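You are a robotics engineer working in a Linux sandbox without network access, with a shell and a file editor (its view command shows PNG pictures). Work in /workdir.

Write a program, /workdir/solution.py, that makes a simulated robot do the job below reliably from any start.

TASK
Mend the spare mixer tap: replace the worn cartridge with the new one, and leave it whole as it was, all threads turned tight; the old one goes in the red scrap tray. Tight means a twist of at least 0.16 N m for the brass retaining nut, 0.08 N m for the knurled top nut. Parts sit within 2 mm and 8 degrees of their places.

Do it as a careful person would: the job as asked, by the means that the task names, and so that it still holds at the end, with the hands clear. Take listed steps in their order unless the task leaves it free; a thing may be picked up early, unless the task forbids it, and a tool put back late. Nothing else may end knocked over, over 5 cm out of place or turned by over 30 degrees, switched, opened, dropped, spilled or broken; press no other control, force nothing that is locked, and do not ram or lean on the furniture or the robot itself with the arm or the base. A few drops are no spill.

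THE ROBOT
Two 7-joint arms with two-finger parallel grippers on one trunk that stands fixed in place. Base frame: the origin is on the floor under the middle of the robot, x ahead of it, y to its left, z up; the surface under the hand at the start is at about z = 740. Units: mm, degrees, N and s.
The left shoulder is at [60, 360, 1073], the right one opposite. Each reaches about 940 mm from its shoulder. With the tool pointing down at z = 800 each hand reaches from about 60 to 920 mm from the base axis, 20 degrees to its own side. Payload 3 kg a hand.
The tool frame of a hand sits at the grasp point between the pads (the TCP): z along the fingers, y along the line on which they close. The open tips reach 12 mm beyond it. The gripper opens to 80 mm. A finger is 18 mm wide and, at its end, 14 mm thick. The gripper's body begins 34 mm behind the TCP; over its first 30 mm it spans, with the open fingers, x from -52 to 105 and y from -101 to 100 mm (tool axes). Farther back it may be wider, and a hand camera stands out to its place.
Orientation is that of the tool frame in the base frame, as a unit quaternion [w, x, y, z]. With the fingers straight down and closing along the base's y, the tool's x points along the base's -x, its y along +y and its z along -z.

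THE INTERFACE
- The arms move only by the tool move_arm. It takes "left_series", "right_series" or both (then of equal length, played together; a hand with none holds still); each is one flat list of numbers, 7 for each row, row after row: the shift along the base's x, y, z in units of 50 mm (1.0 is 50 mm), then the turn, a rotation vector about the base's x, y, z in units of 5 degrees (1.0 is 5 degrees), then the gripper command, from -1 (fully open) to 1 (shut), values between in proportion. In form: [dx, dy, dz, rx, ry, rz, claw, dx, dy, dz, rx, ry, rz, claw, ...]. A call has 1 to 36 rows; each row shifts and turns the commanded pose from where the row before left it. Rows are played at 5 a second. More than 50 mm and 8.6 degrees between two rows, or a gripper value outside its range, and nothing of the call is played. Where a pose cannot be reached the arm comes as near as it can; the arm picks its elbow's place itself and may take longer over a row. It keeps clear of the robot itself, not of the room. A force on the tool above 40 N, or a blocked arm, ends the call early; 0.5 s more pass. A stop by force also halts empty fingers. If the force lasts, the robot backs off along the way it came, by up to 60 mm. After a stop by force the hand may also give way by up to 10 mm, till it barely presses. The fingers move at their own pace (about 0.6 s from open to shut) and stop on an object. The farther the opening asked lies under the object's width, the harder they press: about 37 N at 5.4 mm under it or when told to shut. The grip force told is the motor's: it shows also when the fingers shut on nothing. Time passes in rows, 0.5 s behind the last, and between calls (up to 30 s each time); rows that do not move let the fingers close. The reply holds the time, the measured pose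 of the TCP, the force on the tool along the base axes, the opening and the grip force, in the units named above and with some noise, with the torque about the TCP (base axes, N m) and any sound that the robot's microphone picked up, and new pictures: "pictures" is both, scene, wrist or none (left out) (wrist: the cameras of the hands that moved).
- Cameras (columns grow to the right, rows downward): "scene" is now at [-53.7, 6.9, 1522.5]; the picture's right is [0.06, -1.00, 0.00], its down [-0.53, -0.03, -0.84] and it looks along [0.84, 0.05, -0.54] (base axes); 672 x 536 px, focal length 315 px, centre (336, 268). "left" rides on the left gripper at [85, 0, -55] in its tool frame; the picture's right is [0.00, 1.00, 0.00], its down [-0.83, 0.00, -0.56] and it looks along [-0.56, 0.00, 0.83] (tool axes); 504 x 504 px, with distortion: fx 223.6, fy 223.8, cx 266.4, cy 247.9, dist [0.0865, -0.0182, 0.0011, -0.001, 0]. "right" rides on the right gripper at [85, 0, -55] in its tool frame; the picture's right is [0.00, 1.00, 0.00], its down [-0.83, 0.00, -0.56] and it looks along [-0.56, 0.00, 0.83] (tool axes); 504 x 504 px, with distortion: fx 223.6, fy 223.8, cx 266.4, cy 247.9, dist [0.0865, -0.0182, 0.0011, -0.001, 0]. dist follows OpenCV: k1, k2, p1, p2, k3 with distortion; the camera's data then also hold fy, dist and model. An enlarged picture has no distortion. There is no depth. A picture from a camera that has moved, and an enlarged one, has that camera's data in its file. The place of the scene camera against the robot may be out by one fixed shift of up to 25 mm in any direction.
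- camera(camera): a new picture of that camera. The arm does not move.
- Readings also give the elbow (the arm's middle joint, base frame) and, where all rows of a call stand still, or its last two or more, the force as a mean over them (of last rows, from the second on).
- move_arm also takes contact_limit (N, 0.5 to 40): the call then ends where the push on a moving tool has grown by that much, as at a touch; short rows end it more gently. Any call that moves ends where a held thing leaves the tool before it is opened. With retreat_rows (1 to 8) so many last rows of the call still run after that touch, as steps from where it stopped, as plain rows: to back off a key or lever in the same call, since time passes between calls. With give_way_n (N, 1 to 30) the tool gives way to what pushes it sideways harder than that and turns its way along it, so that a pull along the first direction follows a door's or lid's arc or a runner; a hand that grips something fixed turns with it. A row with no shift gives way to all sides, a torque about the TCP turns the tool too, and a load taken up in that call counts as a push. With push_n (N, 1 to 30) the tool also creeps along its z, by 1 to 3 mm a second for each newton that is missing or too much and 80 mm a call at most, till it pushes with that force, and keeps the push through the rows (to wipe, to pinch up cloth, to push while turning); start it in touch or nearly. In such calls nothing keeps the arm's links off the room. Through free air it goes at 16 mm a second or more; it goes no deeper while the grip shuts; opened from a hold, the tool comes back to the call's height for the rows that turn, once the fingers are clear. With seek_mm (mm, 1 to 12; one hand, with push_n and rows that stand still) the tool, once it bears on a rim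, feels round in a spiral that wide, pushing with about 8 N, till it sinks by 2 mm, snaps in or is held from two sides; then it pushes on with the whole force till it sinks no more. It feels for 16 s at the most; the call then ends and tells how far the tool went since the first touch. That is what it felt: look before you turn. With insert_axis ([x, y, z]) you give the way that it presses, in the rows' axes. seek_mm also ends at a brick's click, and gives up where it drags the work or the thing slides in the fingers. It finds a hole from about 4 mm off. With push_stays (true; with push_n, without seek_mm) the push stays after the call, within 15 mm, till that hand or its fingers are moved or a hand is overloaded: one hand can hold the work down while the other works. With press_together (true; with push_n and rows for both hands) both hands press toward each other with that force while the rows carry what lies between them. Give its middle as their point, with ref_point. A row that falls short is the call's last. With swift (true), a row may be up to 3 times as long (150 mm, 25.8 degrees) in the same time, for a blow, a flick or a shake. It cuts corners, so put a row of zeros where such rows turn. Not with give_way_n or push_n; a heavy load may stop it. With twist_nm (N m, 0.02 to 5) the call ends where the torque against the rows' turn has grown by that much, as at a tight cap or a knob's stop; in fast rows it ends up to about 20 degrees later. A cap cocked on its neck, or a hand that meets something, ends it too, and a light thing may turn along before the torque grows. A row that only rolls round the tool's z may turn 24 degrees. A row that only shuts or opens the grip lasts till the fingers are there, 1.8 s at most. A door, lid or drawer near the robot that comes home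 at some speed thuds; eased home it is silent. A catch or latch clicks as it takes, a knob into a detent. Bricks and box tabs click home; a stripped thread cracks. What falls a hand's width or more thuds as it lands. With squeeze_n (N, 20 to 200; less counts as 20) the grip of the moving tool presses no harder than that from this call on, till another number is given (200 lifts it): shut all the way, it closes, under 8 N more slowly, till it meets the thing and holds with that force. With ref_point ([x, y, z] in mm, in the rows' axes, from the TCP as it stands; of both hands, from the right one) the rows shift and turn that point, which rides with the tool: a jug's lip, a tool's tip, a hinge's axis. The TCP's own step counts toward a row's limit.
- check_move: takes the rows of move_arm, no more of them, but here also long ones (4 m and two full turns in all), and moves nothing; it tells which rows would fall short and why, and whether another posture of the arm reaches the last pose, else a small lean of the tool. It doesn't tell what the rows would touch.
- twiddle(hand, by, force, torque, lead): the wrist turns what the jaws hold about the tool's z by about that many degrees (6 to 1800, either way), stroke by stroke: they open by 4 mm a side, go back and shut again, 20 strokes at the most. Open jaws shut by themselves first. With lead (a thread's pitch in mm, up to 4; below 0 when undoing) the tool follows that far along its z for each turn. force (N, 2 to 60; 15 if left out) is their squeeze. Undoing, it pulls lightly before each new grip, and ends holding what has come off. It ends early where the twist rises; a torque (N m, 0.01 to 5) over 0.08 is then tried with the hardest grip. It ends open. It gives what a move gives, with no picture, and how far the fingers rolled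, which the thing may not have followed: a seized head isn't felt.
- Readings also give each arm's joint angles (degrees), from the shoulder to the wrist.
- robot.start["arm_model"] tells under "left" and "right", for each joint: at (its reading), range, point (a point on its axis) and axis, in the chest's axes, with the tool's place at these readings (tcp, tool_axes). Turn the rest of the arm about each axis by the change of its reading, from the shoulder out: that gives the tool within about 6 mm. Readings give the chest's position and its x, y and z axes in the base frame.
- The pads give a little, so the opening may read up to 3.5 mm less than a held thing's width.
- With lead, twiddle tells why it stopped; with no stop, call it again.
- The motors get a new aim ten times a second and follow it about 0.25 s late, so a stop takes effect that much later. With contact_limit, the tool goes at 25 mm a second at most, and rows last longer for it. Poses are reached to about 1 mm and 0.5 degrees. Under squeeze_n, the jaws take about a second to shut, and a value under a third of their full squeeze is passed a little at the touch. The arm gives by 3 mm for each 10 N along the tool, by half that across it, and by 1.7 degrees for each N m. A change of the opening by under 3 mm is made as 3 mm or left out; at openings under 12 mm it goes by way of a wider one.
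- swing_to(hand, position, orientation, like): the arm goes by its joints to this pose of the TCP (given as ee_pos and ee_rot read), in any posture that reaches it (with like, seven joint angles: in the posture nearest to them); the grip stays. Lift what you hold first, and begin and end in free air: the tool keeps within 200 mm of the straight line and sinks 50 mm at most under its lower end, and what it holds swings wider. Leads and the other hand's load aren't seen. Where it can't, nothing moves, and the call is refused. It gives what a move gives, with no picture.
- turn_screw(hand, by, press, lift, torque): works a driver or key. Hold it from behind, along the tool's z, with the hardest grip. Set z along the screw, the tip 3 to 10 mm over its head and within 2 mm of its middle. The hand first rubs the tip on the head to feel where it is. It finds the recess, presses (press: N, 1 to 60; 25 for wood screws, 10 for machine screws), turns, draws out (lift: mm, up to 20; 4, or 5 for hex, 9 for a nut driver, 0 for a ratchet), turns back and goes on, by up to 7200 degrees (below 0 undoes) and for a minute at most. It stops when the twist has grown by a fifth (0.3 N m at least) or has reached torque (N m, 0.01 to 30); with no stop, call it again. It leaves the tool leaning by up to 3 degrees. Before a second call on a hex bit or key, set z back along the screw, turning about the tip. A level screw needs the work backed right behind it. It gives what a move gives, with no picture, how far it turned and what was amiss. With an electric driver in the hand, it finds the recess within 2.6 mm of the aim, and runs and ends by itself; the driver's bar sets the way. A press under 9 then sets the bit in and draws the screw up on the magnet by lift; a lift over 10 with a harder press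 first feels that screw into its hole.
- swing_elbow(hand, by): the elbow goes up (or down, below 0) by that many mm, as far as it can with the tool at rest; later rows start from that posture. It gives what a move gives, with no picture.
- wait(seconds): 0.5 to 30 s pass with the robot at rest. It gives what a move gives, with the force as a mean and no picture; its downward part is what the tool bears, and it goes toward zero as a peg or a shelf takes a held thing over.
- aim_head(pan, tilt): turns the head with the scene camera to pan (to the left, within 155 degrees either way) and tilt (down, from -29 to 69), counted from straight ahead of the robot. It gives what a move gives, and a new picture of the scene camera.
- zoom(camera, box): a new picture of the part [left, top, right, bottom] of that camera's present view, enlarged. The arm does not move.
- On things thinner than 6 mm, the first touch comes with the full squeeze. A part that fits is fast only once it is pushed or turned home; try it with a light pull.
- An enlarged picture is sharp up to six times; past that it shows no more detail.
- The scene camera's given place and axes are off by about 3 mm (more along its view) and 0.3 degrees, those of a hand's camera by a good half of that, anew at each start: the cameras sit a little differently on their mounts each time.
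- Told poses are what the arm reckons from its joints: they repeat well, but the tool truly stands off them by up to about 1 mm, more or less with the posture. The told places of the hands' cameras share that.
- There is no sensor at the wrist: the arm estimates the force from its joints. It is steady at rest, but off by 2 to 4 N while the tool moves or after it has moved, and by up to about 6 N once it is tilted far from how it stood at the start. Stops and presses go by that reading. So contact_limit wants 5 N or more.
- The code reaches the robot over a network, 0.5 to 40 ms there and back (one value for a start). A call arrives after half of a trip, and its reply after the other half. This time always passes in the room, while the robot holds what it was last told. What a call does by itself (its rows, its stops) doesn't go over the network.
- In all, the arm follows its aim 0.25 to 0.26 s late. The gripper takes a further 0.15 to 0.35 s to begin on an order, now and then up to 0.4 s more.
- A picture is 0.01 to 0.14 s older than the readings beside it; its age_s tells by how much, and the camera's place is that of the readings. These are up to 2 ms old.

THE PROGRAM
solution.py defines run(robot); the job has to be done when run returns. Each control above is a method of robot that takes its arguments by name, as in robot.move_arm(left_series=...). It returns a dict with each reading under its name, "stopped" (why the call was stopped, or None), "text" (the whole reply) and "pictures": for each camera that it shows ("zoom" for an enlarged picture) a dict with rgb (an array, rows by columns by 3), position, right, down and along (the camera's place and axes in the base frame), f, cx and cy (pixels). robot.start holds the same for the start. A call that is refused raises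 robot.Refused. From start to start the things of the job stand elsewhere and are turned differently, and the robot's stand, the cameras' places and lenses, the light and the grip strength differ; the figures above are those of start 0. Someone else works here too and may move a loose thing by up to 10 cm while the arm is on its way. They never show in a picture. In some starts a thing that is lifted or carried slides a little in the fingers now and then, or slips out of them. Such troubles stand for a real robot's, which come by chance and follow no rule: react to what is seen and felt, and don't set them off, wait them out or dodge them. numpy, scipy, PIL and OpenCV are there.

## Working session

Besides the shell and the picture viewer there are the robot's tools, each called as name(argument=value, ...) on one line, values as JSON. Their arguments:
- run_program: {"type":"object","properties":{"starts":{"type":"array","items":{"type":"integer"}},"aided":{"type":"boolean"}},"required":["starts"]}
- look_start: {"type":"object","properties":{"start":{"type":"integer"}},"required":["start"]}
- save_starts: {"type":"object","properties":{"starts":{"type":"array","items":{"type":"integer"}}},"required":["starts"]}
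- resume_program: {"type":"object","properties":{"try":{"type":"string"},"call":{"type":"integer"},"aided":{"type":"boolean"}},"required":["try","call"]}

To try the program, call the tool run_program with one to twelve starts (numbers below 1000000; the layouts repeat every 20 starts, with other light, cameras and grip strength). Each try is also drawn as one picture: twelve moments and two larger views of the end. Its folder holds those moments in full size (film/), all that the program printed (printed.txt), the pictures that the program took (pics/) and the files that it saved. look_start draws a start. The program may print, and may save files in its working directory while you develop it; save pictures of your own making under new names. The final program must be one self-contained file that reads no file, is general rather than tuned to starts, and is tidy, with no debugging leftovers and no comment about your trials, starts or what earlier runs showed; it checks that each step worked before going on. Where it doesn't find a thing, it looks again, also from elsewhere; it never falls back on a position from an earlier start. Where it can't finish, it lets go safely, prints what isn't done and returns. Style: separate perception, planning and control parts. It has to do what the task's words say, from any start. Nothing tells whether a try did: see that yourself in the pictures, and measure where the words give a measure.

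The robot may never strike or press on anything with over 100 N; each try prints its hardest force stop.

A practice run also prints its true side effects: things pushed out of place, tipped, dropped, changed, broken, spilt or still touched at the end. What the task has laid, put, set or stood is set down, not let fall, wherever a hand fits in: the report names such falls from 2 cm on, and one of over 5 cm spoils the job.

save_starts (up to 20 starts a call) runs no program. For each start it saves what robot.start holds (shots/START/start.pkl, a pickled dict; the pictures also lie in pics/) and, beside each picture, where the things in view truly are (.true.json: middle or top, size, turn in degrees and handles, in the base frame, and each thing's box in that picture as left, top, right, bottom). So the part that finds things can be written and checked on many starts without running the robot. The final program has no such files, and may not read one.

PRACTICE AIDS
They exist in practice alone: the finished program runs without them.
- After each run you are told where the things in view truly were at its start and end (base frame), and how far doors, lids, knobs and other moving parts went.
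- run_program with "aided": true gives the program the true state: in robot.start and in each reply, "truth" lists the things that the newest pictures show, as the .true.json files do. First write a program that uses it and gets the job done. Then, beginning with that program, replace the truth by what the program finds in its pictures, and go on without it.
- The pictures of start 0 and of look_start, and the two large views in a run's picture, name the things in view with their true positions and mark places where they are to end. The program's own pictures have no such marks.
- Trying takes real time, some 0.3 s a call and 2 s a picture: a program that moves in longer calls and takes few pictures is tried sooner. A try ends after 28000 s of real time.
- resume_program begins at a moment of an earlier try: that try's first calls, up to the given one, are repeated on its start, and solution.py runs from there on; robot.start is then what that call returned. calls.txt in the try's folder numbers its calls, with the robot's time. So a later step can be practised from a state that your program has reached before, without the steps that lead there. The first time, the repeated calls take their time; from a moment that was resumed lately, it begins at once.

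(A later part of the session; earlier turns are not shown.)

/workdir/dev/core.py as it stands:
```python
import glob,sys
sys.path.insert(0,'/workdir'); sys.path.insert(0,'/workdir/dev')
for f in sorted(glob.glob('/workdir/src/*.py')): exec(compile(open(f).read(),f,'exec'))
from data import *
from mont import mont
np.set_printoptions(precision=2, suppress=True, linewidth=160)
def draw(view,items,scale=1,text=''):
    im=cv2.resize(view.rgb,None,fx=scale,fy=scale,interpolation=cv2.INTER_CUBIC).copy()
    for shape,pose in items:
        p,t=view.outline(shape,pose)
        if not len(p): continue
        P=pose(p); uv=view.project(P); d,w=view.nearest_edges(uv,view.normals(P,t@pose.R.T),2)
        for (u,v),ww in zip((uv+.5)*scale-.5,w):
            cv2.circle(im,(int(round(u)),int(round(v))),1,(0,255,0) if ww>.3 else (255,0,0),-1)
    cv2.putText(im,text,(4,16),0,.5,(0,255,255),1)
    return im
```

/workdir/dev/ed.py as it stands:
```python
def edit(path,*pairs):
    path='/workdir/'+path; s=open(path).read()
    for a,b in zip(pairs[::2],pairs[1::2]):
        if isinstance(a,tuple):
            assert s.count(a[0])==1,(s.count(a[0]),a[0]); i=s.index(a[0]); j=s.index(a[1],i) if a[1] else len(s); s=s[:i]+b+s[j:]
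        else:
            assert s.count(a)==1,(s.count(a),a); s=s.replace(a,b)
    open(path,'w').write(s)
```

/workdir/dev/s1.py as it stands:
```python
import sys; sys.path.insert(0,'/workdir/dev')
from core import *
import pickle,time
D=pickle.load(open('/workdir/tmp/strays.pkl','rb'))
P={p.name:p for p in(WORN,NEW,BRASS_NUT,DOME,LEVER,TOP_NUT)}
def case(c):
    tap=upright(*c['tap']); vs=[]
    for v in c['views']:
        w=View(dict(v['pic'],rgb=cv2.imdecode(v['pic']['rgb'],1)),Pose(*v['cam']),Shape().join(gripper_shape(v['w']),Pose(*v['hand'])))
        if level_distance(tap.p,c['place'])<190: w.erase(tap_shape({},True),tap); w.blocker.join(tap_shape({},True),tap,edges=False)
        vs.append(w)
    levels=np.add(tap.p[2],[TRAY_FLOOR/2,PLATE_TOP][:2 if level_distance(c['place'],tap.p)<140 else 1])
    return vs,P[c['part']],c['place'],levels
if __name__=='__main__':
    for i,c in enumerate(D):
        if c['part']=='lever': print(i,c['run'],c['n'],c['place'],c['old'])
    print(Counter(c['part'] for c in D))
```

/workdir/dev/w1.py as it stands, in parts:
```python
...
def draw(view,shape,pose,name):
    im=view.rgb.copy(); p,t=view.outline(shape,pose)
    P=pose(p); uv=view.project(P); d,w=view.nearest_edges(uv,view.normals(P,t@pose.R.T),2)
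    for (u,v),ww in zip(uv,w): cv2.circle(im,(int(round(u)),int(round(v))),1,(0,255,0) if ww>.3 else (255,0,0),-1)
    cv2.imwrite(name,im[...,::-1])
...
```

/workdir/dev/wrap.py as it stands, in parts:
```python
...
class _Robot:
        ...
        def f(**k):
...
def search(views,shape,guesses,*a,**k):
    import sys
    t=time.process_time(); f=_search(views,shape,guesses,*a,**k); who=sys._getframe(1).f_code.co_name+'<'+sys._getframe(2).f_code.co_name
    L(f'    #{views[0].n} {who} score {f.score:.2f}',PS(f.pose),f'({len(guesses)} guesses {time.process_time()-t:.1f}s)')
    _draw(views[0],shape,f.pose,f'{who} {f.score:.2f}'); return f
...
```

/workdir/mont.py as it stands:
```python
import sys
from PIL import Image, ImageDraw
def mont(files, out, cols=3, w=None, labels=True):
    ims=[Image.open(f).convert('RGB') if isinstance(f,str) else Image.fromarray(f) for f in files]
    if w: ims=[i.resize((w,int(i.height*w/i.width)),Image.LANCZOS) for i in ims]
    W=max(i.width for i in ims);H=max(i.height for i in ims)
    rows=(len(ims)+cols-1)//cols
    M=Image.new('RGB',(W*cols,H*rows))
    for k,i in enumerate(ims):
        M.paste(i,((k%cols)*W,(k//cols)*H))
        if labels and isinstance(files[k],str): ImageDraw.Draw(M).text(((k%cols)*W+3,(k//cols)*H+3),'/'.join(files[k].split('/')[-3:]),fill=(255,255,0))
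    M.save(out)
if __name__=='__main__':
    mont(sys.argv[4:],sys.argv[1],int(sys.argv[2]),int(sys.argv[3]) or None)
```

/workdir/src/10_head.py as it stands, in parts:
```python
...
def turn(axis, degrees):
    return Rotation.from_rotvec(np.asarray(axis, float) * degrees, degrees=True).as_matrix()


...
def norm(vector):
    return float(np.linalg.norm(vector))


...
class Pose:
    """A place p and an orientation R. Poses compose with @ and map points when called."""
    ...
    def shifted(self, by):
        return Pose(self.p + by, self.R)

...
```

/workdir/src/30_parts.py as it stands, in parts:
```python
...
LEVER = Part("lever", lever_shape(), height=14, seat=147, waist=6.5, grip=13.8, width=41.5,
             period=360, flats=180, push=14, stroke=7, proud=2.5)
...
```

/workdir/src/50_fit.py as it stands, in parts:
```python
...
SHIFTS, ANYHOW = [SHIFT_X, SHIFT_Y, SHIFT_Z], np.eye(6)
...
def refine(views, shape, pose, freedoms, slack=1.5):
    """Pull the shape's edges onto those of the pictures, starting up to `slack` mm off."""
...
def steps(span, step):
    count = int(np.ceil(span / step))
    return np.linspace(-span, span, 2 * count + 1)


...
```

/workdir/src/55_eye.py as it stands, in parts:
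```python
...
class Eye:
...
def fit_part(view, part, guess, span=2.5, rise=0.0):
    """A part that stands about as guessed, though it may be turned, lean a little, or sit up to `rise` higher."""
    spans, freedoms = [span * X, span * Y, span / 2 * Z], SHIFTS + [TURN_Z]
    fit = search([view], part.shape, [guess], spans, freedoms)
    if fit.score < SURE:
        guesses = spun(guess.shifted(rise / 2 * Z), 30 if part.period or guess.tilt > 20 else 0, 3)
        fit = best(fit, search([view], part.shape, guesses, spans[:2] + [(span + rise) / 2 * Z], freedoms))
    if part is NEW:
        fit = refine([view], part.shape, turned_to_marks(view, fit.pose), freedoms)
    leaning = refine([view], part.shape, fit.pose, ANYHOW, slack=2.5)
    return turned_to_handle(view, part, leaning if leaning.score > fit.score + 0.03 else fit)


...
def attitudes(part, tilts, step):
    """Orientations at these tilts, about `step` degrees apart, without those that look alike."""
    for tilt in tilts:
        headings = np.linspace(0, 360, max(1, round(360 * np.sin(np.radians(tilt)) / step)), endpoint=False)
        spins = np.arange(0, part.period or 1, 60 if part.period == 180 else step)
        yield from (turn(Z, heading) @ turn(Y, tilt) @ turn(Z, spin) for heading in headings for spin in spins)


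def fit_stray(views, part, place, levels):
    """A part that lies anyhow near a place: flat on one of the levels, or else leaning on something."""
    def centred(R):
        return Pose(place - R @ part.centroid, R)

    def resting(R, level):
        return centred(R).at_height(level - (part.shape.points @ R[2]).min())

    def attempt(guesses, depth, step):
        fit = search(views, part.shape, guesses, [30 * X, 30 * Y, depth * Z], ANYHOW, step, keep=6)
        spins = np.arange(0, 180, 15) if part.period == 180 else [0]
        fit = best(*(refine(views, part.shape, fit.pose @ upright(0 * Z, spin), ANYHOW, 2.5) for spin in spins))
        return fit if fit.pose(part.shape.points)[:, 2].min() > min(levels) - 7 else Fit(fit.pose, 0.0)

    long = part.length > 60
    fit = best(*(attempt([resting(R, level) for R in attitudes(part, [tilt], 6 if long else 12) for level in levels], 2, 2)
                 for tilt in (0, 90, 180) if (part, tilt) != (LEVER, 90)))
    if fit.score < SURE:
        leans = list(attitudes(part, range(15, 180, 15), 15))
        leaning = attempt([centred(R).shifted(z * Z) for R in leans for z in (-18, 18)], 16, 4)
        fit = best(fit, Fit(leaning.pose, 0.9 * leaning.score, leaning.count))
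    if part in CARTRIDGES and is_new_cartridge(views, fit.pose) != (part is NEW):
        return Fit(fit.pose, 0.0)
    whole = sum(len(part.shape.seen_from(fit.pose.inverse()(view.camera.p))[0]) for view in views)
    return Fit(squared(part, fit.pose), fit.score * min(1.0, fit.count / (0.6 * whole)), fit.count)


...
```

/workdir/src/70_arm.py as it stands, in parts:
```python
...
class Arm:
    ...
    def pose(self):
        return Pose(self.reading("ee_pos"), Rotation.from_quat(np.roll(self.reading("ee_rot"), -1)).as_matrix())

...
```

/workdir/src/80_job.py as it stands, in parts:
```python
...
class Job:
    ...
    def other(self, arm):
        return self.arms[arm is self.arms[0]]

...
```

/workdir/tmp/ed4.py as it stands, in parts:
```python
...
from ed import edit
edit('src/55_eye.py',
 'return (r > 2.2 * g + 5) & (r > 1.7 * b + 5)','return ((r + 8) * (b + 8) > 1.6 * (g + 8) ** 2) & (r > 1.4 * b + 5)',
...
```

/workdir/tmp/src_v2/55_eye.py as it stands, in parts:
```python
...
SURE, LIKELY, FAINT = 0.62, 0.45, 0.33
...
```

View /workdir/tmp/m.png

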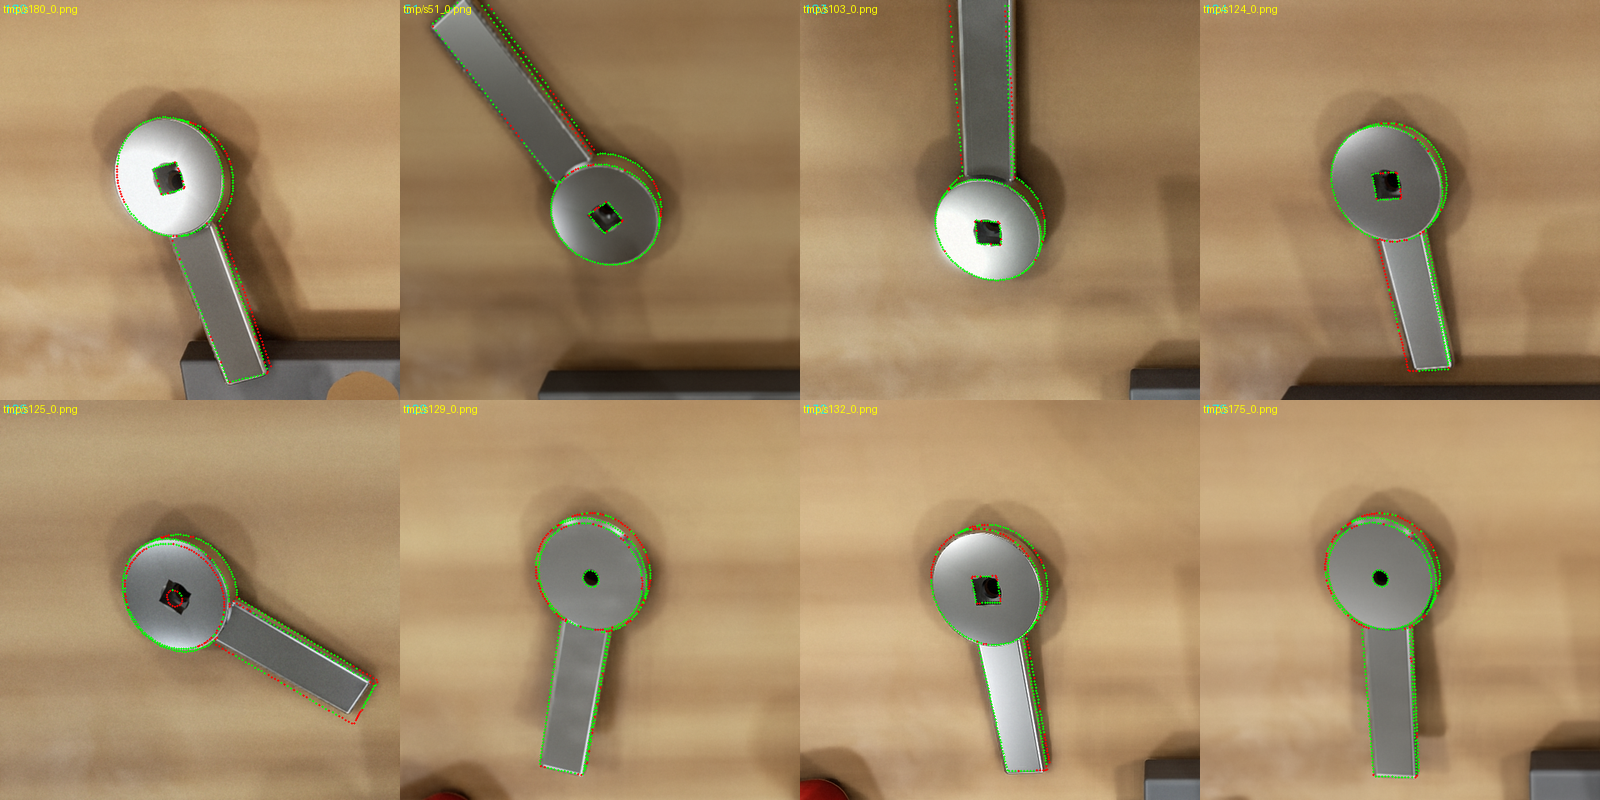

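```bash
cd /workdir && cp -r src tmp/src_068 && python3 - <<'E'
import sys; sys.path.insert(0,'dev')
from ed import edit
edit('src/55_eye.py',
'''def fit_stray(views''','''def leaning_attitudes(part):
    """Orientations in which a part may lean on something. The lever is propped up at one end or the other."""
    if part is LEVER:
        return [turn(Z, heading) @ turn(Y, flip + slope)
                for heading in range(0, 360, 8) for flip in (0, 180) for slope in steps(24, 12)]
    return list(attitudes(part, range(15, 180, 15), 15))


def fit_stray(views''',
'''        leans = list(attitudes(part, range(15, 180, 15), 15))
        leaning = attempt([centred(R).shifted(z * Z) for R in leans for z in (-18, 18)], 16, 4)
''','''        leaning = attempt([centred(R).shifted(z * Z) for R in leaning_attitudes(part) for z in (-18, 18)], 16, 4)
''')
E
cat > dev/s3.py <<'E'
from s1 import *
for i in [i for i,c in enumerate(D) if c['part']=='lever'][int(sys.argv[1])::2]:
    c=D[i]; a=case(c); t=time.process_time(); f=fit_stray(*a)
    print(i,c['old'],'| %.2f'%f.score,f.pose.p,round(f.pose.yaw),round(f.pose.tilt),'%.1fs'%(time.process_time()-t),flush=True)
E
cd dev && (OMP_NUM_THREADS=1 python3 s3.py 0 > ../tmp/a0.txt & OMP_NUM_THREADS=1 python3 s3.py 1 > ../tmp/a1.txt; wait); sort -n ../tmp/a0.txt ../tmp/a1.txt
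```

```text
0 [0.69, 679.98, 56.71, 754.13, 60.6, 3.8, 176.0] | 0.69 [679.98  56.71 754.12] 61 176 3.2s
1 [0.62, 458.25, -186.56, 739.13, -178.2, 0.0, 0.0] | 0.63 [ 458.24 -186.56  739.13] -178 0 3.2s
2 [0.65, 622.58, 4.55, 749.63, 77.6, 0.0, 0.0] | 0.66 [622.58   4.54 749.63] 78 0 3.0s
9 [0.65, 569.65, 192.77, 734.0, -116.9, 0.0, 0.0] | 0.64 [569.66 192.78 734.01] -117 0 3.2s
12 [0.69, 595.06, 256.25, 739.65, 13.9, 0.0, 0.0] | 0.70 [595.06 256.25 739.65] 14 0 3.3s
26 [0.71, 698.23, 28.2, 742.46, 125.3, 0.0, 0.0] | 0.71 [698.23  28.19 742.46] 125 0 3.2s
33 [0.58, 463.67, 2.26, 748.32, -0.2, 0.0, 0.0] | 0.58 [463.67   2.26 748.32] 0 0 23.2s
34 [0.26, 935.87, 783.91, 789.15, 26.3, 43.9, 136.0] | 0.18 [969.48 849.8  795.77] -140 157 21.9s
35 [0.3, 856.88, -60.47, 769.36, 84.5, 87.0, 87.0] | 0.00 [913.79 -82.17 741.53] -11 0 24.2s
36 [0.52, 463.41, 2.84, 748.29, 133.2, 0.0, 0.0] | 0.52 [463.41   2.84 748.29] 133 0 24.1s
51 [0.63, 658.2, 87.89, 763.7, -151.0, 9.2, 171.0] | 0.63 [658.2   87.89 763.71] -151 171 3.5s
55 [0.65, 746.37, 24.59, 740.14, 52.6, 0.0, 0.0] | 0.65 [746.37  24.59 740.14] 53 0 3.5s
61 [0.67, 660.07, 173.62, 741.29, -76.7, 0.0, 0.0] | 0.69 [660.07 173.62 741.29] -77 0 3.5s
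65 [0.64, 516.18, 169.28, 740.78, 4.9, 0.0, 0.0] | 0.64 [516.18 169.28 740.78] 5 0 3.6s
66 [0.66, 735.26, 304.5, 741.55, -161.2, 0.0, 0.0] | 0.66 [735.26 304.5  741.54] -161 0 3.3s
79 [0.65, 607.5, 12.98, 738.45, -12.9, 0.0, 0.0] | 0.65 [607.5   12.98 738.45] -13 0 3.5s
103 [0.61, 527.62, -32.62, 755.42, 174.4, 5.8, 174.0] | 0.61 [527.62 -32.62 755.42] 174 174 24.7s
122 [0.67, 594.82, -21.07, 739.51, 6.5, 0.0, 0.0] | 0.66 [594.82 -21.06 739.5 ] 6 0 3.5s
123 [0.65, 628.63, -7.98, 755.28, 26.3, 4.2, 176.0] | 0.65 [628.63  -7.98 755.28] 26 176 3.3s
124 [0.58, 629.66, 90.48, 754.52, 2.8, 4.2, 176.0] | 0.57 [629.5   90.43 754.69] 1 175 26.4s
125 [0.57, 602.78, -25.01, 755.76, 55.7, 4.4, 176.0] | 0.57 [602.78 -25.01 755.76] 56 176 23.1s
129 [0.47, 642.67, -47.38, 731.34, 159.6, 0.0, 0.0] | 0.47 [642.68 -47.38 731.32] 160 0 22.7s
130 [0.0, 1443.06, 32.16, 735.55, 61.0, 86.9, 93.0] | 0.15 [1505.84   30.71  788.33] -6 168 18.6s
131 [0.3, 1515.44, -220.93, 759.68, -134.0, 42.9, 137.0] | 0.19 [1508.14 -249.06  774.75] -149 156 20.2s
132 [0.53, 551.26, -133.02, 748.93, -3.9, 2.6, 177.0] | 0.63 [ 553.02 -134.27  744.91] -3 176 22.7s
133 [0.0, 1033.43, -524.9, 740.26, 85.4, 40.5, 139.0] | 0.18 [1054.03 -515.7   796.44] -34 154 21.1s
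134 [0.0, 634.81, -676.1, 740.62, -94.9, 74.8, 75.0] | 0.21 [ 628.43 -698.45  753.38] 174 172 23.1s
173 [0.72, 651.34, 6.42, 735.21, 59.5, 0.0, 0.0] | 0.72 [651.34   6.42 735.21] 60 0 3.1s
175 [0.58, 640.99, -29.55, 748.87, 174.2, 0.0, 0.0] | 0.58 [640.99 -29.55 748.87] 174 0 22.7s
176 [0.62, 648.6, 28.25, 750.92, 23.1, 2.7, 177.0] | 0.62 [648.6   28.25 750.91] 23 177 6.0s
177 [0.0, 227.12, 18.85, 725.32, 44.4, 78.0, 78.0] | 0.00 [233.67   2.87 724.81] -94 136 22.7s
178 [0.0, 682.89, -58.63, 722.03, -137.9, 75.1, 75.0] | 0.00 [676.78 -77.13 728.85] -180 9 23.2s
179 [0.63, 569.34, 14.32, 748.35, 8.5, 0.0, 0.0] | 0.64 [569.36  14.31 748.33] 9 0 3.4s
180 [0.53, 581.33, 87.54, 751.17, 23.2, 15.0, 165.0] | 0.51 [581.43  87.54 751.35] 23 165 23.4s
181 [0.0, 640.26, 832.65, 727.66, 6.2, 7.0, 7.0] | 0.00 [640.17 832.55 727.49] 6 7 22.0s
```

```bash
cd /workdir/dev && cat > s4.py <<'E'
from s1 import *
vs,part,place,levels=case(D[180])
for hs,ps in((8,12),(6,12),(8,8)):
    Rs=[turn(Z,h)@turn(Y,p+f) for h in range(0,360,hs) for p in steps(24,ps) for f in(0,180)]
    f=search(vs,part.shape,[Pose(place-R@part.centroid+z*Z,R) for R in Rs for z in(-18,18)],[30*X,30*Y,16*Z],ANYHOW,4,keep=6)
    for k in range(5):
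        print(hs,ps,k,round(f.score,2),f.count,f.pose.p,round(f.pose.yaw,1),round(f.pose.tilt,1)); f=refine(vs,part.shape,f.pose,ANYHOW,2.5)
for k,v in enumerate(vs): cv2.imwrite(f'/workdir/tmp/s{k}.png',draw(v,[(LEVER.shape,f.pose)],2)[...,::-1])
E
python3 s4.py; cd ..; python3 mont.py tmp/m.png 2 800 tmp/s0.png tmp/s1.png
```

```text
8 12 0 0.56 751 [581.47  87.53 751.29] 22.8 161.5
8 12 1 0.55 751 [581.41  87.59 751.45] 22.9 161.5
8 12 2 0.55 750 [581.41  87.59 751.44] 22.9 161.5
8 12 3 0.55 750 [581.4   87.59 751.44] 22.9 161.4
8 12 4 0.55 750 [581.41  87.59 751.44] 22.9 161.4
6 12 0 0.4 975 [582.61  88.22 738.84] -156.9 3.9
6 12 1 0.39 975 [582.73  88.25 738.94] -156.9 4.3
6 12 2 0.38 974 [582.87  88.32 738.89] -156.8 4.9
6 12 3 0.41 972 [582.96  88.38 738.89] -156.9 5.5
6 12 4 0.41 972 [582.97  88.41 738.93] -156.9 5.8
8 8 0 0.57 760 [581.53  87.57 751.1 ] 22.9 162.3
8 8 1 0.56 756 [581.44  87.59 751.4 ] 22.9 161.8
8 8 2 0.55 751 [581.41  87.58 751.43] 22.9 161.4
8 8 3 0.55 750 [581.41  87.59 751.44] 22.9 161.4
8 8 4 0.55 750 [581.4   87.59 751.44] 22.9 161.4
```

View /workdir/tmp/m.png

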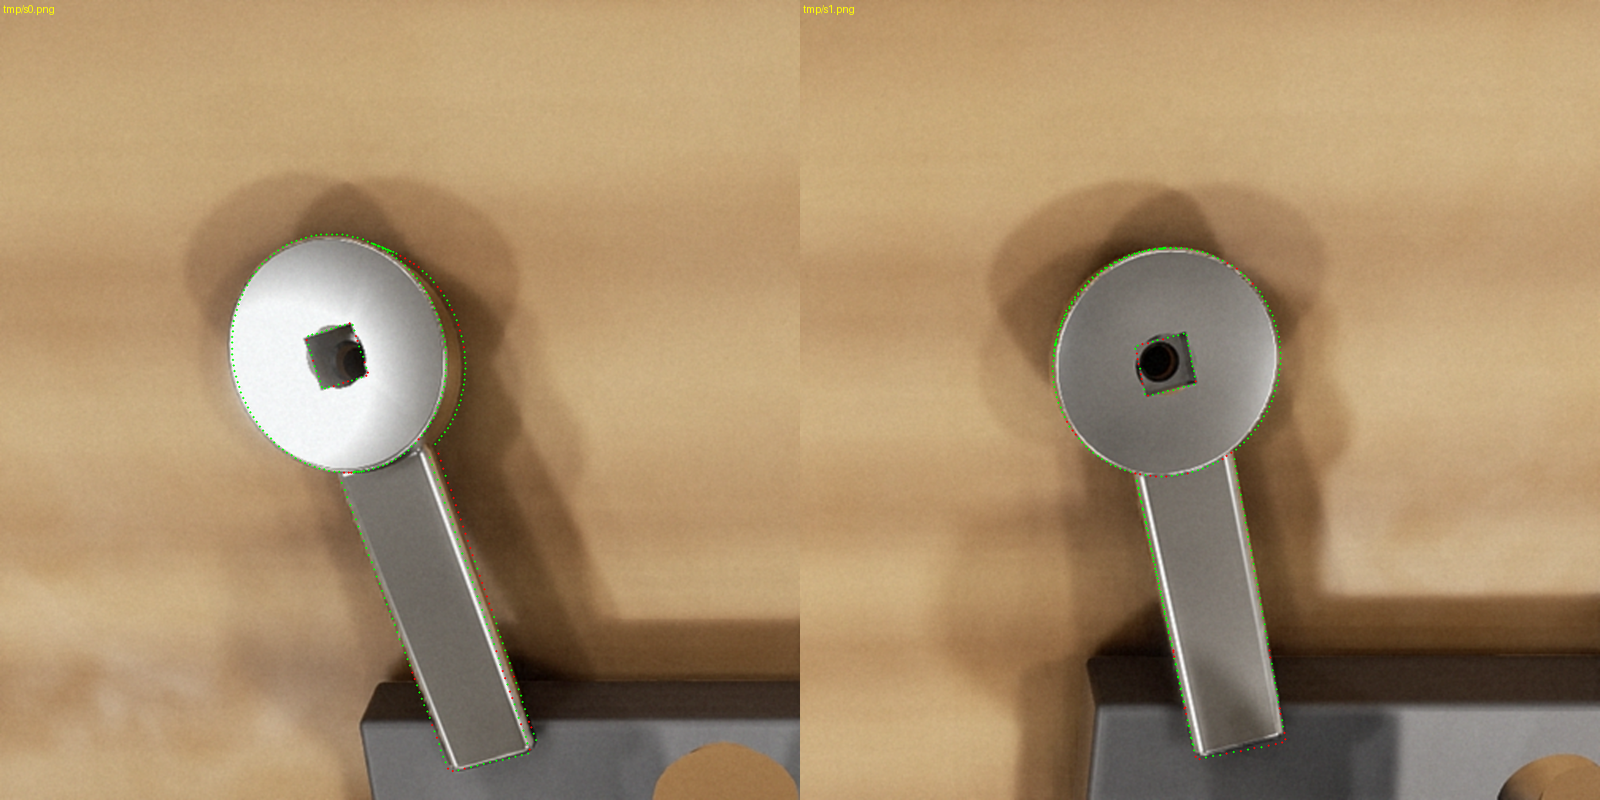

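```bash
cd /workdir && python3 - <<'E'
import sys; sys.path.insert(0,'dev')
from ed import edit
edit('src/55_eye.py',
'''    """Orientations in which a part may lean on something. The lever is propped up at one end or the other."""
    if part is LEVER:
        return [turn(Z, heading) @ turn(Y, flip + slope)
                for heading in range(0, 360, 8) for flip in (0, 180) for slope in steps(24, 12)]
    return list(attitudes(part, range(15, 180, 15), 15))
''','''    """Orientations in which a part may lean on something, its top up. The lever is propped at one end or the other."""
    if part is LEVER:
        return [turn(Z, heading) @ turn(Y, slope) for heading in range(0, 360, 8) for slope in steps(24, 12)]
    return attitudes(part, range(15, 105, 15), 15)
''',
'''    if fit.score < SURE:
        leaning = attempt([centred(R).shifted(z * Z) for R in leaning_attitudes(part) for z in (-18, 18)], 16, 4)
''','''    for flip in (turn(X, 0), turn(X, 180)) if fit.score < SURE else ():
        leaning = attempt([centred(flip @ R).shifted(z * Z) for R in leaning_attitudes(part) for z in (-18, 18)], 16, 4)
''')
E
sed -i "s/ if c\['part'\]=='lever'\]/]/; s/print(i,c\['old'\]/print(i,c['part'],c['old']/" dev/s3.py
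cd dev && (OMP_NUM_THREADS=1 python3 s3.py 0 > ../tmp/a0.txt 2>&1 & OMP_NUM_THREADS=1 python3 s3.py 1 > ../tmp/a1.txt 2>&1; wait); echo done
```

```text
Still running in the background as job /tmp/bash_jobs.1000/79e8ea534064 (pid 18234).
```

```bash
cd /workdir; cat dev/mock.py | head -80; sleep 500; wc -l tmp/a0.txt tmp/a1.txt
```

```text
"""crude offline stand-in for the robot: python3 dev/mock.py [slip: part nth-carry tilt dx dy heading]"""
import sys,os,glob,pickle,copy
os.makedirs('/workdir/tmp/mock',exist_ok=True); os.chdir('/workdir/tmp/mock'); os.system('rm -f *.jpg')
for f in sorted(glob.glob('/workdir/src/*.py'))+['/workdir/dev/wrap.py']: exec(compile(open(f).read(),f,'exec'))
class Mock:
    class Refused(Exception): pass
    def __init__(s,tap=(734,178,734.5,6.7),slip=None):
        s.start=pickle.load(open('/workdir/shots/1/start.pkl','rb')); s.slip=slip; s.carries=0; s.t=0; s.F=0; s.sunk=np.zeros(3)
        s.tap=upright(tap[:3],tap[3]); s.tray=s.tap@upright([0,-295,0],90); s.hand={}; s.w={}; s.held={}; s.q7={}; s.mount={}
        for h in('left','right'):
            s.hand[h]=Pose(s.start[h+'_ee_pos'],Rotation.from_quat(np.roll(s.start[h+'_ee_rot'],-1)).as_matrix()); s.w[h]=80; s.held[h]=None; s.q7[h]=s.start[h+'_joint angles'][-1]
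            l=s.start['pictures'][h]; s.mount[h]=s.hand[h].inverse()@Pose(l['position'],np.array([l[a] for a in('right','down','along')]).T)
        s.P={p:s.tap@Pose(p.seat*Z) for p in(WORN,BRASS_NUT,DOME,LEVER,TOP_NUT)}; s.P[NEW]=s.tap@upright([0,265,5],4); s.ang={BRASS_NUT:0,TOP_NUT:0}
    def reply(s,stopped=None,**k):
        r=dict(stopped=stopped,text=stopped or '',clock=round(s.t,1),**k)
        for h,p in s.hand.items():
            r.update({h+'_ee_pos':list(p.p),h+'_ee_rot':list(np.roll(Rotation.from_matrix(p.R).as_quat(),1)),h+'_width':round(s.w[h],1),h+'_joint angles':[0]*6+[round(s.q7[h],1)],h+'_ft_force':[0,0,s.F],h+'_torque':[0,0,0],h+'_grip_force':38})
        return r
    def check_move(s,**k): return dict(text='every row is in reach')
    def swing_to(s,hand,position,orientation,like): s.hand[hand]=fingers_down(position); s.q7[hand]=0; return s.reply()
    def wait(s,seconds): s.t+=1; return s.reply()
    def twiddle(s,hand,by,**k):
        d=min(by,s.ang[TOP_NUT]); s.ang[TOP_NUT]-=d; s.held[hand]=None; s.w[hand]=36; s.P[TOP_NUT]=s.P[TOP_NUT].at_height(s.floor(TOP_NUT,s.P[TOP_NUT]))
        return s.reply('twist asked' if d<by else None,**{'fingers rolled':d})
    def ontap(s,q): return level_distance(q.p,s.tap.p)<3
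    def floor(s,p,q):
        if s.ontap(q): return s.tap.p[2]+p.seat+s.ang.get(p,0)/360*p.pitch
        return s.tap.p[2]+(4 if level_distance(q.p,s.tray.p)<60 else 23.5 if (abs(s.tap.inverse()(q.p))[:2]<PLATE).all() else 0)
    def drop(s,p,q): s.P[p]=q.shifted((s.floor(p,q)-q(p.shape.points)[:,2].min())*Z)
    def move_arm(s,contact_limit=None,twist_nm=None,squeeze_n=None,**k):
        (key,rows),=k.items(); h=key.split('_')[0]; rows=np.reshape(rows,(-1,7)); assert 1<=len(rows)<=36; s.t+=.6
        sh=np.array([60,360 if h=='left' else -360,1073])
        for r in rows:
            a=s.hand[h]; d,w=r[:3]*50,r[3:6]*5; assert norm(d)<=50.01 and (norm(w)<8.61 or norm(np.cross(w,a.R[:,2]))<.3 and norm(w)<24.01 and norm(d)<1),(d,w)
            b=moved(a,np.r_[d,w]); s.t+=.2; az=lambda p:np.degrees(np.arctan2(*(p.p-sh)[1::-1]))
            sg=1 if h=='left' else -1; q7=s.q7[h]-sg*(.93*w@a.R[:,2]+(az(b)-az(a)))
            if norm(b(WRIST)-sh)>810 or (b.tilt>170 and not -209<q7<125): r=s.reply(); r['text']=f'out of reach {q7:.0f}'; return r
            if b.tilt>178 and abs(b.yaw)<12 and abs(q7)<100 and norm(w)<8.6: q7=sg*(b.yaw-az(b))
            if s.held[h]:
                p,rel=s.held[h]; q=b@rel; low=q(p.shape.points)[:,2].min()-s.floor(p,q)
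                if p.pitch and s.ontap(q) and (low<1.5 or s.ang[p]<360*p.turns):
                    n=min(360*p.turns,s.ang[p]+w[2])
                    if n<0 and p.period: assert twist_nm; return s.reply('torque asked')
                    if low>3 and n<360*p.turns: assert contact_limit; return s.reply('force asked')
                    s.ang[p]=max(n,0)
                    if abs(w[2])>1: q=q.at_height(s.floor(p,q)); s.held[h]=p,b.inverse()@q; low=0
                if low<-.6 and d[2]<0: s.hand[h]=b.shifted(-low*Z); s.P[p]=q.shifted(-low*Z); return s.reply('force asked' if contact_limit else 'overload')
                s.P[p]=q
                if s.slip and p.name.startswith(s.slip[0]) and norm(d[:2])>10 and 100<level_distance(b.p,s.tap.p)<135 and s.carries>=0:
                    s.carries+=1
                    if s.carries>=s.slip[1]:
                        s.carries=-1; s.held[h]=None; s.w[h]=0; s.drop(p,Pose(s.tap([*s.slip[3:5],0]),turn(Z,s.slip[5])@turn(Y,s.slip[2]))); return s.reply('the held thing left the tool')
            s.hand[h]=b; s.q7[h]=q7; want=(1-r[6])*40
            assert b(hand_points(s.w[h]))[:,2].min()>s.tap.p[2]-1,'hand in table'
            if s.held[h] and want>s.w[h]+1:
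                p,_=s.held[h]; s.held[h]=None; q=s.P[p]
                if not any(x and x[0] is p for x in s.held.values()):
                    L('   ~ released',p.name,PS(q)); s.drop(p,upright(q.p,q.yaw) if q.tilt<40 else q)
            if not s.held[h]:
                was=s.w[h]; s.w[h]=want
                for p,q in sorted(s.P.items(),key=lambda x:x[0].width):
                    if norm(q(p.waist*Z)-b(6*Z))<9 and want<p.width<was: s.held[h]=p,b.inverse()@q; s.w[h]=p.width
                    if p in CARTRIDGES and norm(q(20*Z)-b(6*Z))<9 and want<34.5<was: s.held[h]=p,b.inverse()@q; s.w[h]=34.5
        return s.reply()
    def zoom(s,camera,box):
        l=s.start['pictures'][camera]; cam=s.hand[camera]@s.mount[camera]; k=504/(box[2]-box[0])
        c=cv2.undistortPoints(np.array([[[(box[0]+box[2])/2,(box[1]+box[3])/2]]]),np.array([[l['f'],0,l['cx']],[0,l['f'],l['cy']],[0,0,1]]),np.array(l['dist'],float))[0,0]
        im=np.full((504,504,3),190,np.uint8); pic=dict(rgb=im,f=l['f']*k,cx=252-c[0]*l['f']*k,cy=252-c[1]*l['f']*k); v=View(pic,cam,Shape())
        for sh,q,col in((TRAY_SHAPE,s.tray,(200,30,30)),(NEW.shape,s.P[NEW],(60,90,230))):
            if cam.inverse()(q(sh.points))[:,2].min()>10: cv2.fillConvexPoly(im,cv2.convexHull(v.project(q(sh.points)).astype(np.int32)),col)
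        world=Shape().join(tap_shape({},True),s.tap).join(gripper_shape(s.w[camera]),s.hand[camera])
        for p,q in s.P.items(): world.join(p.shape,q)
        for sh,q in((world,Pose()),(TRAY_SHAPE,s.tray),(pads_shape(s.w[camera]),s.hand[camera])):
            P,T=v.outline(sh,q); e=1.6 if sh is TRAY_SHAPE else 1 if sh is world else .3
            for a,b in zip(v.project(q(P-T*e)),v.project(q(P+T*e))): cv2.line(im,tuple((a*16).astype(int)),tuple((b*16).astype(int)),(0,0,0),1,cv2.LINE_AA,4)
        return dict(pictures=dict(zoom=pic))
def _tensor(s):
    if s._tensor is None:
        g=cv2.GaussianBlur(s.rgb.max(2).clip(0,190).astype(np.float32),(0,0),1.2); xx,yy,xy=(cv2.Sobel(g,5,*o) for o in((2,0),(0,2),(1,1)))
        m=np.hypot(xx-yy,2*xy)+1e-6; s._tensor=np.dstack([(190-g)/35,(xx-yy)/m,2*xy/m]).astype(np.float32)
   75 tmp/a0.txt
   74 tmp/a1.txt
  149 total
```

```bash
cd /workdir; sort -n tmp/a0.txt tmp/a1.txt | python3 -c "
import sys,re,numpy as np
fs=[];T=[]
for l in sys.stdin:
    a,b=l.split('|'); o=[float(x) for x in re.findall(r'-?\d+\.?\d*',a)][1:]; n=[float(x) for x in re.findall(r'-?\d+\.?\d*',b)]
    T.append(n[-1])
    if max(o[0],n[0])<.4: fs.append(n[0]); continue
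    if abs(o[0]-n[0])>.05 or np.linalg.norm(np.subtract(o[1:4],n[1:4]))>3 or abs(o[-1]-n[-2])>6: print(l.strip())
print(len(fs),np.sort(fs)[-12:],max(T))
"; for a in "lever 1 162 -161 -72 17" ; do TAP='(733,178,731.5,6.7)' python3 dev/mock.py $a 2>&1 | tail -5; grep -v '^  [0-9]\|^    #' tmp/mock/log.txt | cut -c1-170 | sed -n '8,40p'; done
```

```text
brass nut [  0.01  -0.01 122.3 ] yaw 0.8 tilt 0.0
dome cover [  0.03  -0.01 128.5 ] yaw -0.0 tilt 0.0
lever [-161.    -72.     19.34] yaw 10.3 tilt 18.0
top nut [-199.92  119.9     0.  ] yaw 0.0 tilt 0.0
new cartridge [ 0.03 -0.   86.5 ] yaw 0.0 tilt 0.0
   ~ released top nut [732.99 177.97 894.02] yaw -28.1 tilt 0.0
   ~ released top nut [732.95 177.94 894.69] yaw -88.1 tilt 0.0
   ~ released top nut [732.9  177.96 895.36] yaw -148.1 tilt 0.0
> set_down left 
   = held top nut [ 0.02  0.   15.89] [ 0.   -0.03 -0.06]
   ~ released top nut [520.45 273.76 731.51] yaw 6.7 tilt 0.0
> remove lever
> take_off lever
   = seat lever [ -0.02   0.02 147.07] yaw -0.0 tilt 0.0 tap [733.   177.98 731.44] yaw 6.7 tilt 0.0
> set_down left 
! set_down left  the lever slipped out of the fingers
> free_hands 
> hunt lever
   = examined [588.59  91.92 746.44] 0.95 [581.51  87.64 750.82] yaw 17.1 tilt 18.1 162
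> remove lever
> remove dome cover
> take_off dome cover
   = seat dome cover [ -0.02   0.01 128.54] yaw -0.0 tilt 0.0 tap [732.99 177.99 731.49] yaw 6.7 tilt 0.0
> set_down left 
   = held dome cover [-0.02  0.   13.52] [ 0.   -0.02 -0.  ]
   ~ released dome cover [508.08 378.09 731.51] yaw 6.7 tilt 0.0
> remove brass nut
> take_off brass nut
   = seat brass nut [  0.   0. 123.] yaw -0.0 tilt 0.0 tap [732.99 177.99 731.5 ] yaw 6.7 tilt 0.0
   ~ released brass nut [732.99 178.   854.86] yaw 91.9 tilt 0.0
   ~ released brass nut [733.   178.   856.11] yaw 31.9 tilt 0.0
   ~ released brass nut [733.   178.   857.35] yaw -28.1 tilt 0.0
   ~ released brass nut [732.99 177.99 858.36] yaw -148.1 tilt 0.0
> set_down left 
   = held brass nut [ 0.02  0.   20.18] [ 0.   -0.    0.01]
   ~ released brass nut [555.41 -24.13 730.8 ] yaw 6.7 tilt 0.0
> scrap worn cartridge
> take_off worn cartridgeTraceback (most recent call last):
  File "<string>", line 5, in <module>
    a,b=l.split('|'); o=[float(x) for x in re.findall(r'-?\d+\.?\d*',a)][1:]; n=[float(x) for x in re.findall(r'-?\d+\.?\d*',b)]
    ^^^
ValueError: not enough values to unpack (expected 2, got 1)
```

```bash
cd /workdir; grep -v '|' tmp/a0.txt tmp/a1.txt | head; grep -v '^  [0-9]\|^    #' tmp/mock/log.txt | cut -c1-170 | grep -A14 'install lever' | head -50
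```

```text
tmp/a0.txt:Traceback (most recent call last):
tmp/a0.txt:  File "/workdir/dev/s3.py", line 3, in <module>
tmp/a0.txt:    c=D[i]; a=case(c); t=time.process_time(); f=fit_stray(*a)
tmp/a0.txt:              ~~~~^^^
tmp/a0.txt:  File "/workdir/dev/s1.py", line 7, in case
tmp/a0.txt:    tap=upright(*c['tap']); vs=[]
tmp/a0.txt:TypeError: core.upright() argument after * must be an iterable, not NoneType
tmp/a1.txt:Traceback (most recent call last):
tmp/a1.txt:  File "/workdir/dev/s3.py", line 3, in <module>
tmp/a1.txt:    c=D[i]; a=case(c); t=time.process_time(); f=fit_stray(*a)
> install lever
> pick_up lever 
   = grip right [582.24  87.91 748.45] yaw -143.8 tilt 18.1 spin, lean [ 160. -180.] open 61.5
   = grip right [582.25  87.95 748.48] yaw -143.9 tilt 18.0 spin, lean [ 160. -180.] open 61.5
Traceback (most recent call last):
  File "/workdir/dev/wrap.py", line 82, in run
    try: _run(r)
         ~~~~^^^
  File "/workdir/src/80_job.py", line 383, in run
    Job(robot).run()
    ~~~~~~~~~~~~~~^^
  File "/workdir/src/80_job.py", line 374, in run
    while agenda and self.attempt(*agenda[0]):
                     ~~~~~~~~~~~~^^^^^^^^^^^^
  File "/workdir/src/80_job.py", line 356, in attempt
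```

```bash
cd /workdir; tail -32 tmp/mock/log.txt | cut -c1-200; sed -i "s/tap=upright(\*c\['tap'\])/tap=upright(*(c['tap'] or ([2000,0,c['place'][2]-15],0)))/" dev/s1.py; sed -i 's/\[int(sys.argv\[1\])::2\]/[int(sys.argv[1])::2]/' dev/s3.py; sort -n tmp/a0.txt tmp/a1.txt | tail -2; cd dev;  (OMP_NUM_THREADS=1 python3 s3.py 135 > ../tmp/a2.txt 2>&1 & OMP_NUM_THREADS=1 python3 s3.py 136 > ../tmp/a3.txt 2>&1; wait)
```

```text
           ~~^^^^^^^^^^
  File "/workdir/src/80_job.py", line 274, in fetch
    holder = self.take(part, arm)
  File "/workdir/dev/wrap.py", line 62, in g
    try: r=fn(s,*a,**k)
           ~~^^^^^^^^^^
  File "/workdir/src/80_job.py", line 218, in take
    return self.pick_up(part, arms[::-1] if self.bench.loose[part].tilt > 135 else arms)
           ~~~~~~~~~~~~^^^^^^^^^^^^^^^^^^^^^^^^^^^^^^^^^^^^^^^^^^^^^^^^^^^^^^^^^^^^^^^^^
  File "/workdir/dev/wrap.py", line 62, in g
    try: r=fn(s,*a,**k)
           ~~^^^^^^^^^^
  File "/workdir/src/80_job.py", line 202, in pick_up
    arm.grasp(grip)
    ~~~~~~~~~^^^^^^
  File "/workdir/src/70_arm.py", line 175, in grasp
    if self.feel(grip.tool, 10) and norm(self.pose.p - grip.tool.p) > 3:
       ~~~~~~~~~^^^^^^^^^^^^^^^
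  File "/workdir/src/70_arm.py", line 146, in feel
    return self.play(line(self.aim, goal, step, turn_step=3.0), contact_limit=limit)
           ~~~~~~~~~^^^^^^^^^^^^^^^^^^^^^^^^^^^^^^^^^^^^^^^^^^^^^^^^^^^^^^^^^^^^^^^^
  File "/workdir/src/70_arm.py", line 82, in play
    self.reply = self.robot.move_arm(**series, **options)
                 ~~~~~~~~~~~~~~~~~~~^^^^^^^^^^^^^^^^^^^^^
  File "/workdir/dev/wrap.py", line 21, in f
    else: r=getattr(s.r,name)(**k)
            ~~~~~~~~~~~~~~~~~^^^^^
  File "/workdir/dev/mock.py", line 54, in move_arm
    assert b(hand_points(s.w[h]))[:,2].min()>s.tap.p[2]-1,'hand in table'
           ^^^^^^^^^^^^^^^^^^^^^^^^^^^^^^^^^^^^^^^^^^^^^^
AssertionError: hand in table

133 lever [0.0, 1033.43, -524.9, 740.26, 85.4, 40.5, 139.0] | 0.25 [1096.13 -535.88  749.43] -15 24 25.5s
134 lever [0.0, 634.81, -676.1, 740.62, -94.9, 74.8, 75.0] | 0.21 [ 628.43 -698.45  753.38] 174 172 26.2s
Still running in the background as job /tmp/bash_jobs.1000/4e36ca35cf40 (pid 18647).
```

```bash
cd /workdir; sed -i "s/>s.tap.p\[2\]-1,'hand in table'/>s.tap.p[2]-2.5,'hand in table'/" dev/mock.py; TAP='(733,178,731.5,6.7)' python3 dev/mock.py lever 1 162 -161 -72 17 2>&1 | tail -8; grep -v '^  [0-9]\|^    #' tmp/mock/log.txt | cut -c1-170 | grep -A14 'install lever' | head -50; cat /tmp/bash_jobs.1000/4e36ca35cf40/rc
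```

```text
The tap is mended, and the worn cartridge is in the scrap tray.
574.4 dict_values([np.float64(0.7727272727276513), np.float64(0.0)])
worn cartridge [ -16.28 -257.      4.  ] yaw 0.0 tilt 0.0
brass nut [  0.01  -0.01 122.3 ] yaw 0.8 tilt 0.0
dome cover [  0.03  -0.01 128.5 ] yaw -0.0 tilt 0.0
lever [ -0.01  -0.03 147.  ] yaw 0.0 tilt 0.0
top nut [  0.08  -0.03 161.  ] yaw -9.5 tilt 0.0
new cartridge [ 0.03 -0.   86.5 ] yaw 0.0 tilt 0.0
> install lever
> pick_up lever 
   = grip right [582.24  87.91 748.45] yaw -143.8 tilt 18.1 spin, lean [ 160. -180.] open 61.5
   = grip right [582.25  87.95 748.48] yaw -143.9 tilt 18.0 spin, lean [ 160. -180.] open 61.5
> set_down right 
   = held lever [ 0.   0.  -2.5] [177.26 -31.26  -0.02]
   ~ released lever [550.18  20.56 752.01] yaw 166.7 tilt 0.0
> hunt lever
   = examined [542.2   25.56 746.4 ] 0.97 [550.17  20.57 752.01] yaw 166.6 tilt 0.4 180
> pick_up lever 
   = grip right [550.17  20.55 749.51] yaw 21.6 tilt 0.4 spin, lean [ 145. -180.] open 61.5
   = grip right [550.07  20.54 749.62] yaw 21.6 tilt 0.4 spin, lean [ 145. -180.] open 61.5
> hand_over right
   = held lever [-0.07 -0.03 -2.41] [-171.3    53.87   -0.14]
   = held lever [-0.01  0.   13.82] [ -0.01  -0.   144.  ]cat: /tmp/bash_jobs.1000/4e36ca35cf40/rc: No such file or directory
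```

```bash
cd /workdir; while [ ! -f /tmp/bash_jobs.1000/4e36ca35cf40/rc ]; do sleep 5; done; cat tmp/a[0-3].txt | grep '|' | sort -n | python3 -c "
import sys,re,numpy as np
fs=[];T=[]
for l in sys.stdin:
    a,b=l.split('|'); o=[float(x) for x in re.findall(r'-?\d+\.?\d*',a)][1:]; n=[float(x) for x in re.findall(r'-?\d+\.?\d*',b)]
    T.append(n[-1])
    if max(o[0],n[0])<.4: fs.append(n[0]); continue
    if abs(o[0]-n[0])>.05 or np.linalg.norm(np.subtract(o[1:4],n[1:4]))>3 or abs(o[-1]-n[-2])>6: print(l.strip())
print(len(fs),np.sort(fs)[-12:],max(T))
"
```

```text
18 dome cover [0.52, 177.28, 20.57, 738.69, 1.0, 71.0, 71.0] | 0.27 [156.86  -8.69 773.78] 0 85 18.6s
19 dome cover [0.76, 176.36, -70.17, 742.93, -0.6, 68.8, 69.0] | 0.00 [149.58 -54.27 738.58] 3 19 17.0s
20 dome cover [0.68, 287.21, 34.09, 754.9, -1.1, 76.3, 76.0] | 0.00 [287.14  28.07 754.71] -1 76 18.5s
23 worn cartridge [0.44, 662.21, 356.4, 753.44, -122.4, 15.3, 165.0] | 0.29 [648.64 332.51 827.65] -159 180 36.8s
29 worn cartridge [0.44, 889.68, 64.88, 785.9, 58.6, 43.2, 137.0] | 0.00 [889.62  64.81 785.92] -121 137 38.1s
30 worn cartridge [0.45, 886.95, 63.15, 788.04, -128.2, 42.4, 138.0] | 0.32 [906.78  80.7  759.15] 89 88 36.5s
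43 new cartridge [0.43, 518.71, 645.67, 730.21, 179.0, 70.0, 70.0] | 0.00 [518.71 645.67 730.21] 179 70 38.4s
47 worn cartridge [0.43, 705.12, 105.86, 747.43, -102.9, 16.5, 164.0] | 0.00 [708.67 132.56 704.38] 93 47 36.8s
57 brass nut [0.84, 804.22, 225.5, 752.95, 94.6, 46.3, 46.0] | 0.76 [804.22 225.5  752.96] 95 46 55.9s
68 brass nut [0.8, 710.23, 272.97, 739.66, 49.9, 0.0, 0.0] | 0.86 [710.23 272.97 739.66] 50 0 5.0s
86 worn cartridge [0.41, 721.18, 377.75, 761.89, 58.4, 89.6, 90.0] | 0.31 [713.7  365.   760.69] 58 88 43.4s
100 top nut [0.35, 772.54, -118.73, 757.74, -95.3, 86.5, 87.0] | 0.46 [ 775.89 -119.1   756.27] -95 86 10.7s
104 dome cover [0.38, 609.52, 176.36, 757.01, 3.4, 0.0, 0.0] | 0.73 [611.89 173.3  756.98] 128 42 15.9s
107 dome cover [0.45, 723.06, 73.49, 871.63, -179.5, 66.1, 114.0] | 0.12 [678.53 105.06 790.24] 0 168 14.1s
124 lever [0.58, 629.66, 90.48, 754.52, 2.8, 4.2, 176.0] | 0.52 [629.78  90.37 753.98] 2 177 25.7s
125 lever [0.57, 602.78, -25.01, 755.76, 55.7, 4.4, 176.0] | 0.62 [602.98 -25.04 755.51] 54 176 26.1s
132 lever [0.53, 551.26, -133.02, 748.93, -3.9, 2.6, 177.0] | 0.64 [ 553.2  -134.22  744.59] -3 177 26.5s
135 new cartridge [0.72, 817.8, 165.29, 762.65, -3.3, 10.7, 11.0] | 0.00 [817.83 165.3  762.77] 177 11 40.6s
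138 new cartridge [0.71, 847.27, 378.81, 753.15, 179.7, 44.3, 44.0] | 0.00 [829.53 368.88 752.92] 49 0 46.5s
143 new cartridge [0.76, 700.97, 430.82, 739.4, -0.5, 0.0, 0.0] | 0.30 [701.16 430.82 752.6 ] 64 0 40.7s
146 new cartridge [0.74, 825.22, 401.14, 754.01, 9.9, 0.0, 0.0] | 0.31 [825.67 401.05 766.54] 126 0 39.2s
153 new cartridge [0.75, 745.73, 453.04, 740.87, 1.2, 0.0, 0.0] | 0.30 [746.08 452.92 753.57] 140 0 39.6s
156 new cartridge [0.71, 842.14, 379.76, 734.69, -0.1, 0.0, 0.0] | 0.28 [842.67 379.91 747.51] 4 0 41.2s
159 new cartridge [0.72, 749.75, 143.0, 760.25, 7.4, 0.0, 0.0] | 0.00 [744.67 104.9  855.51] -7 176 47.1s
162 new cartridge [0.69, 749.82, 344.58, 742.88, 1.6, 0.0, 0.0] | 0.34 [748.79 346.8  753.1 ] 95 0 43.3s
165 new cartridge [0.75, 692.33, 387.64, 750.99, 3.0, 0.0, 0.0] | 0.00 [691.59 388.81 756.36] 133 0 45.9s
168 new cartridge [0.72, 680.92, 576.54, 739.08, 103.7, 0.0, 0.0] | 0.29 [677.84 574.09 750.23] -116 0 44.5s
52 [0.25 0.25 0.26 0.26 0.27 0.27 0.28 0.28 0.28 0.3  0.33 0.33] 55.9
```

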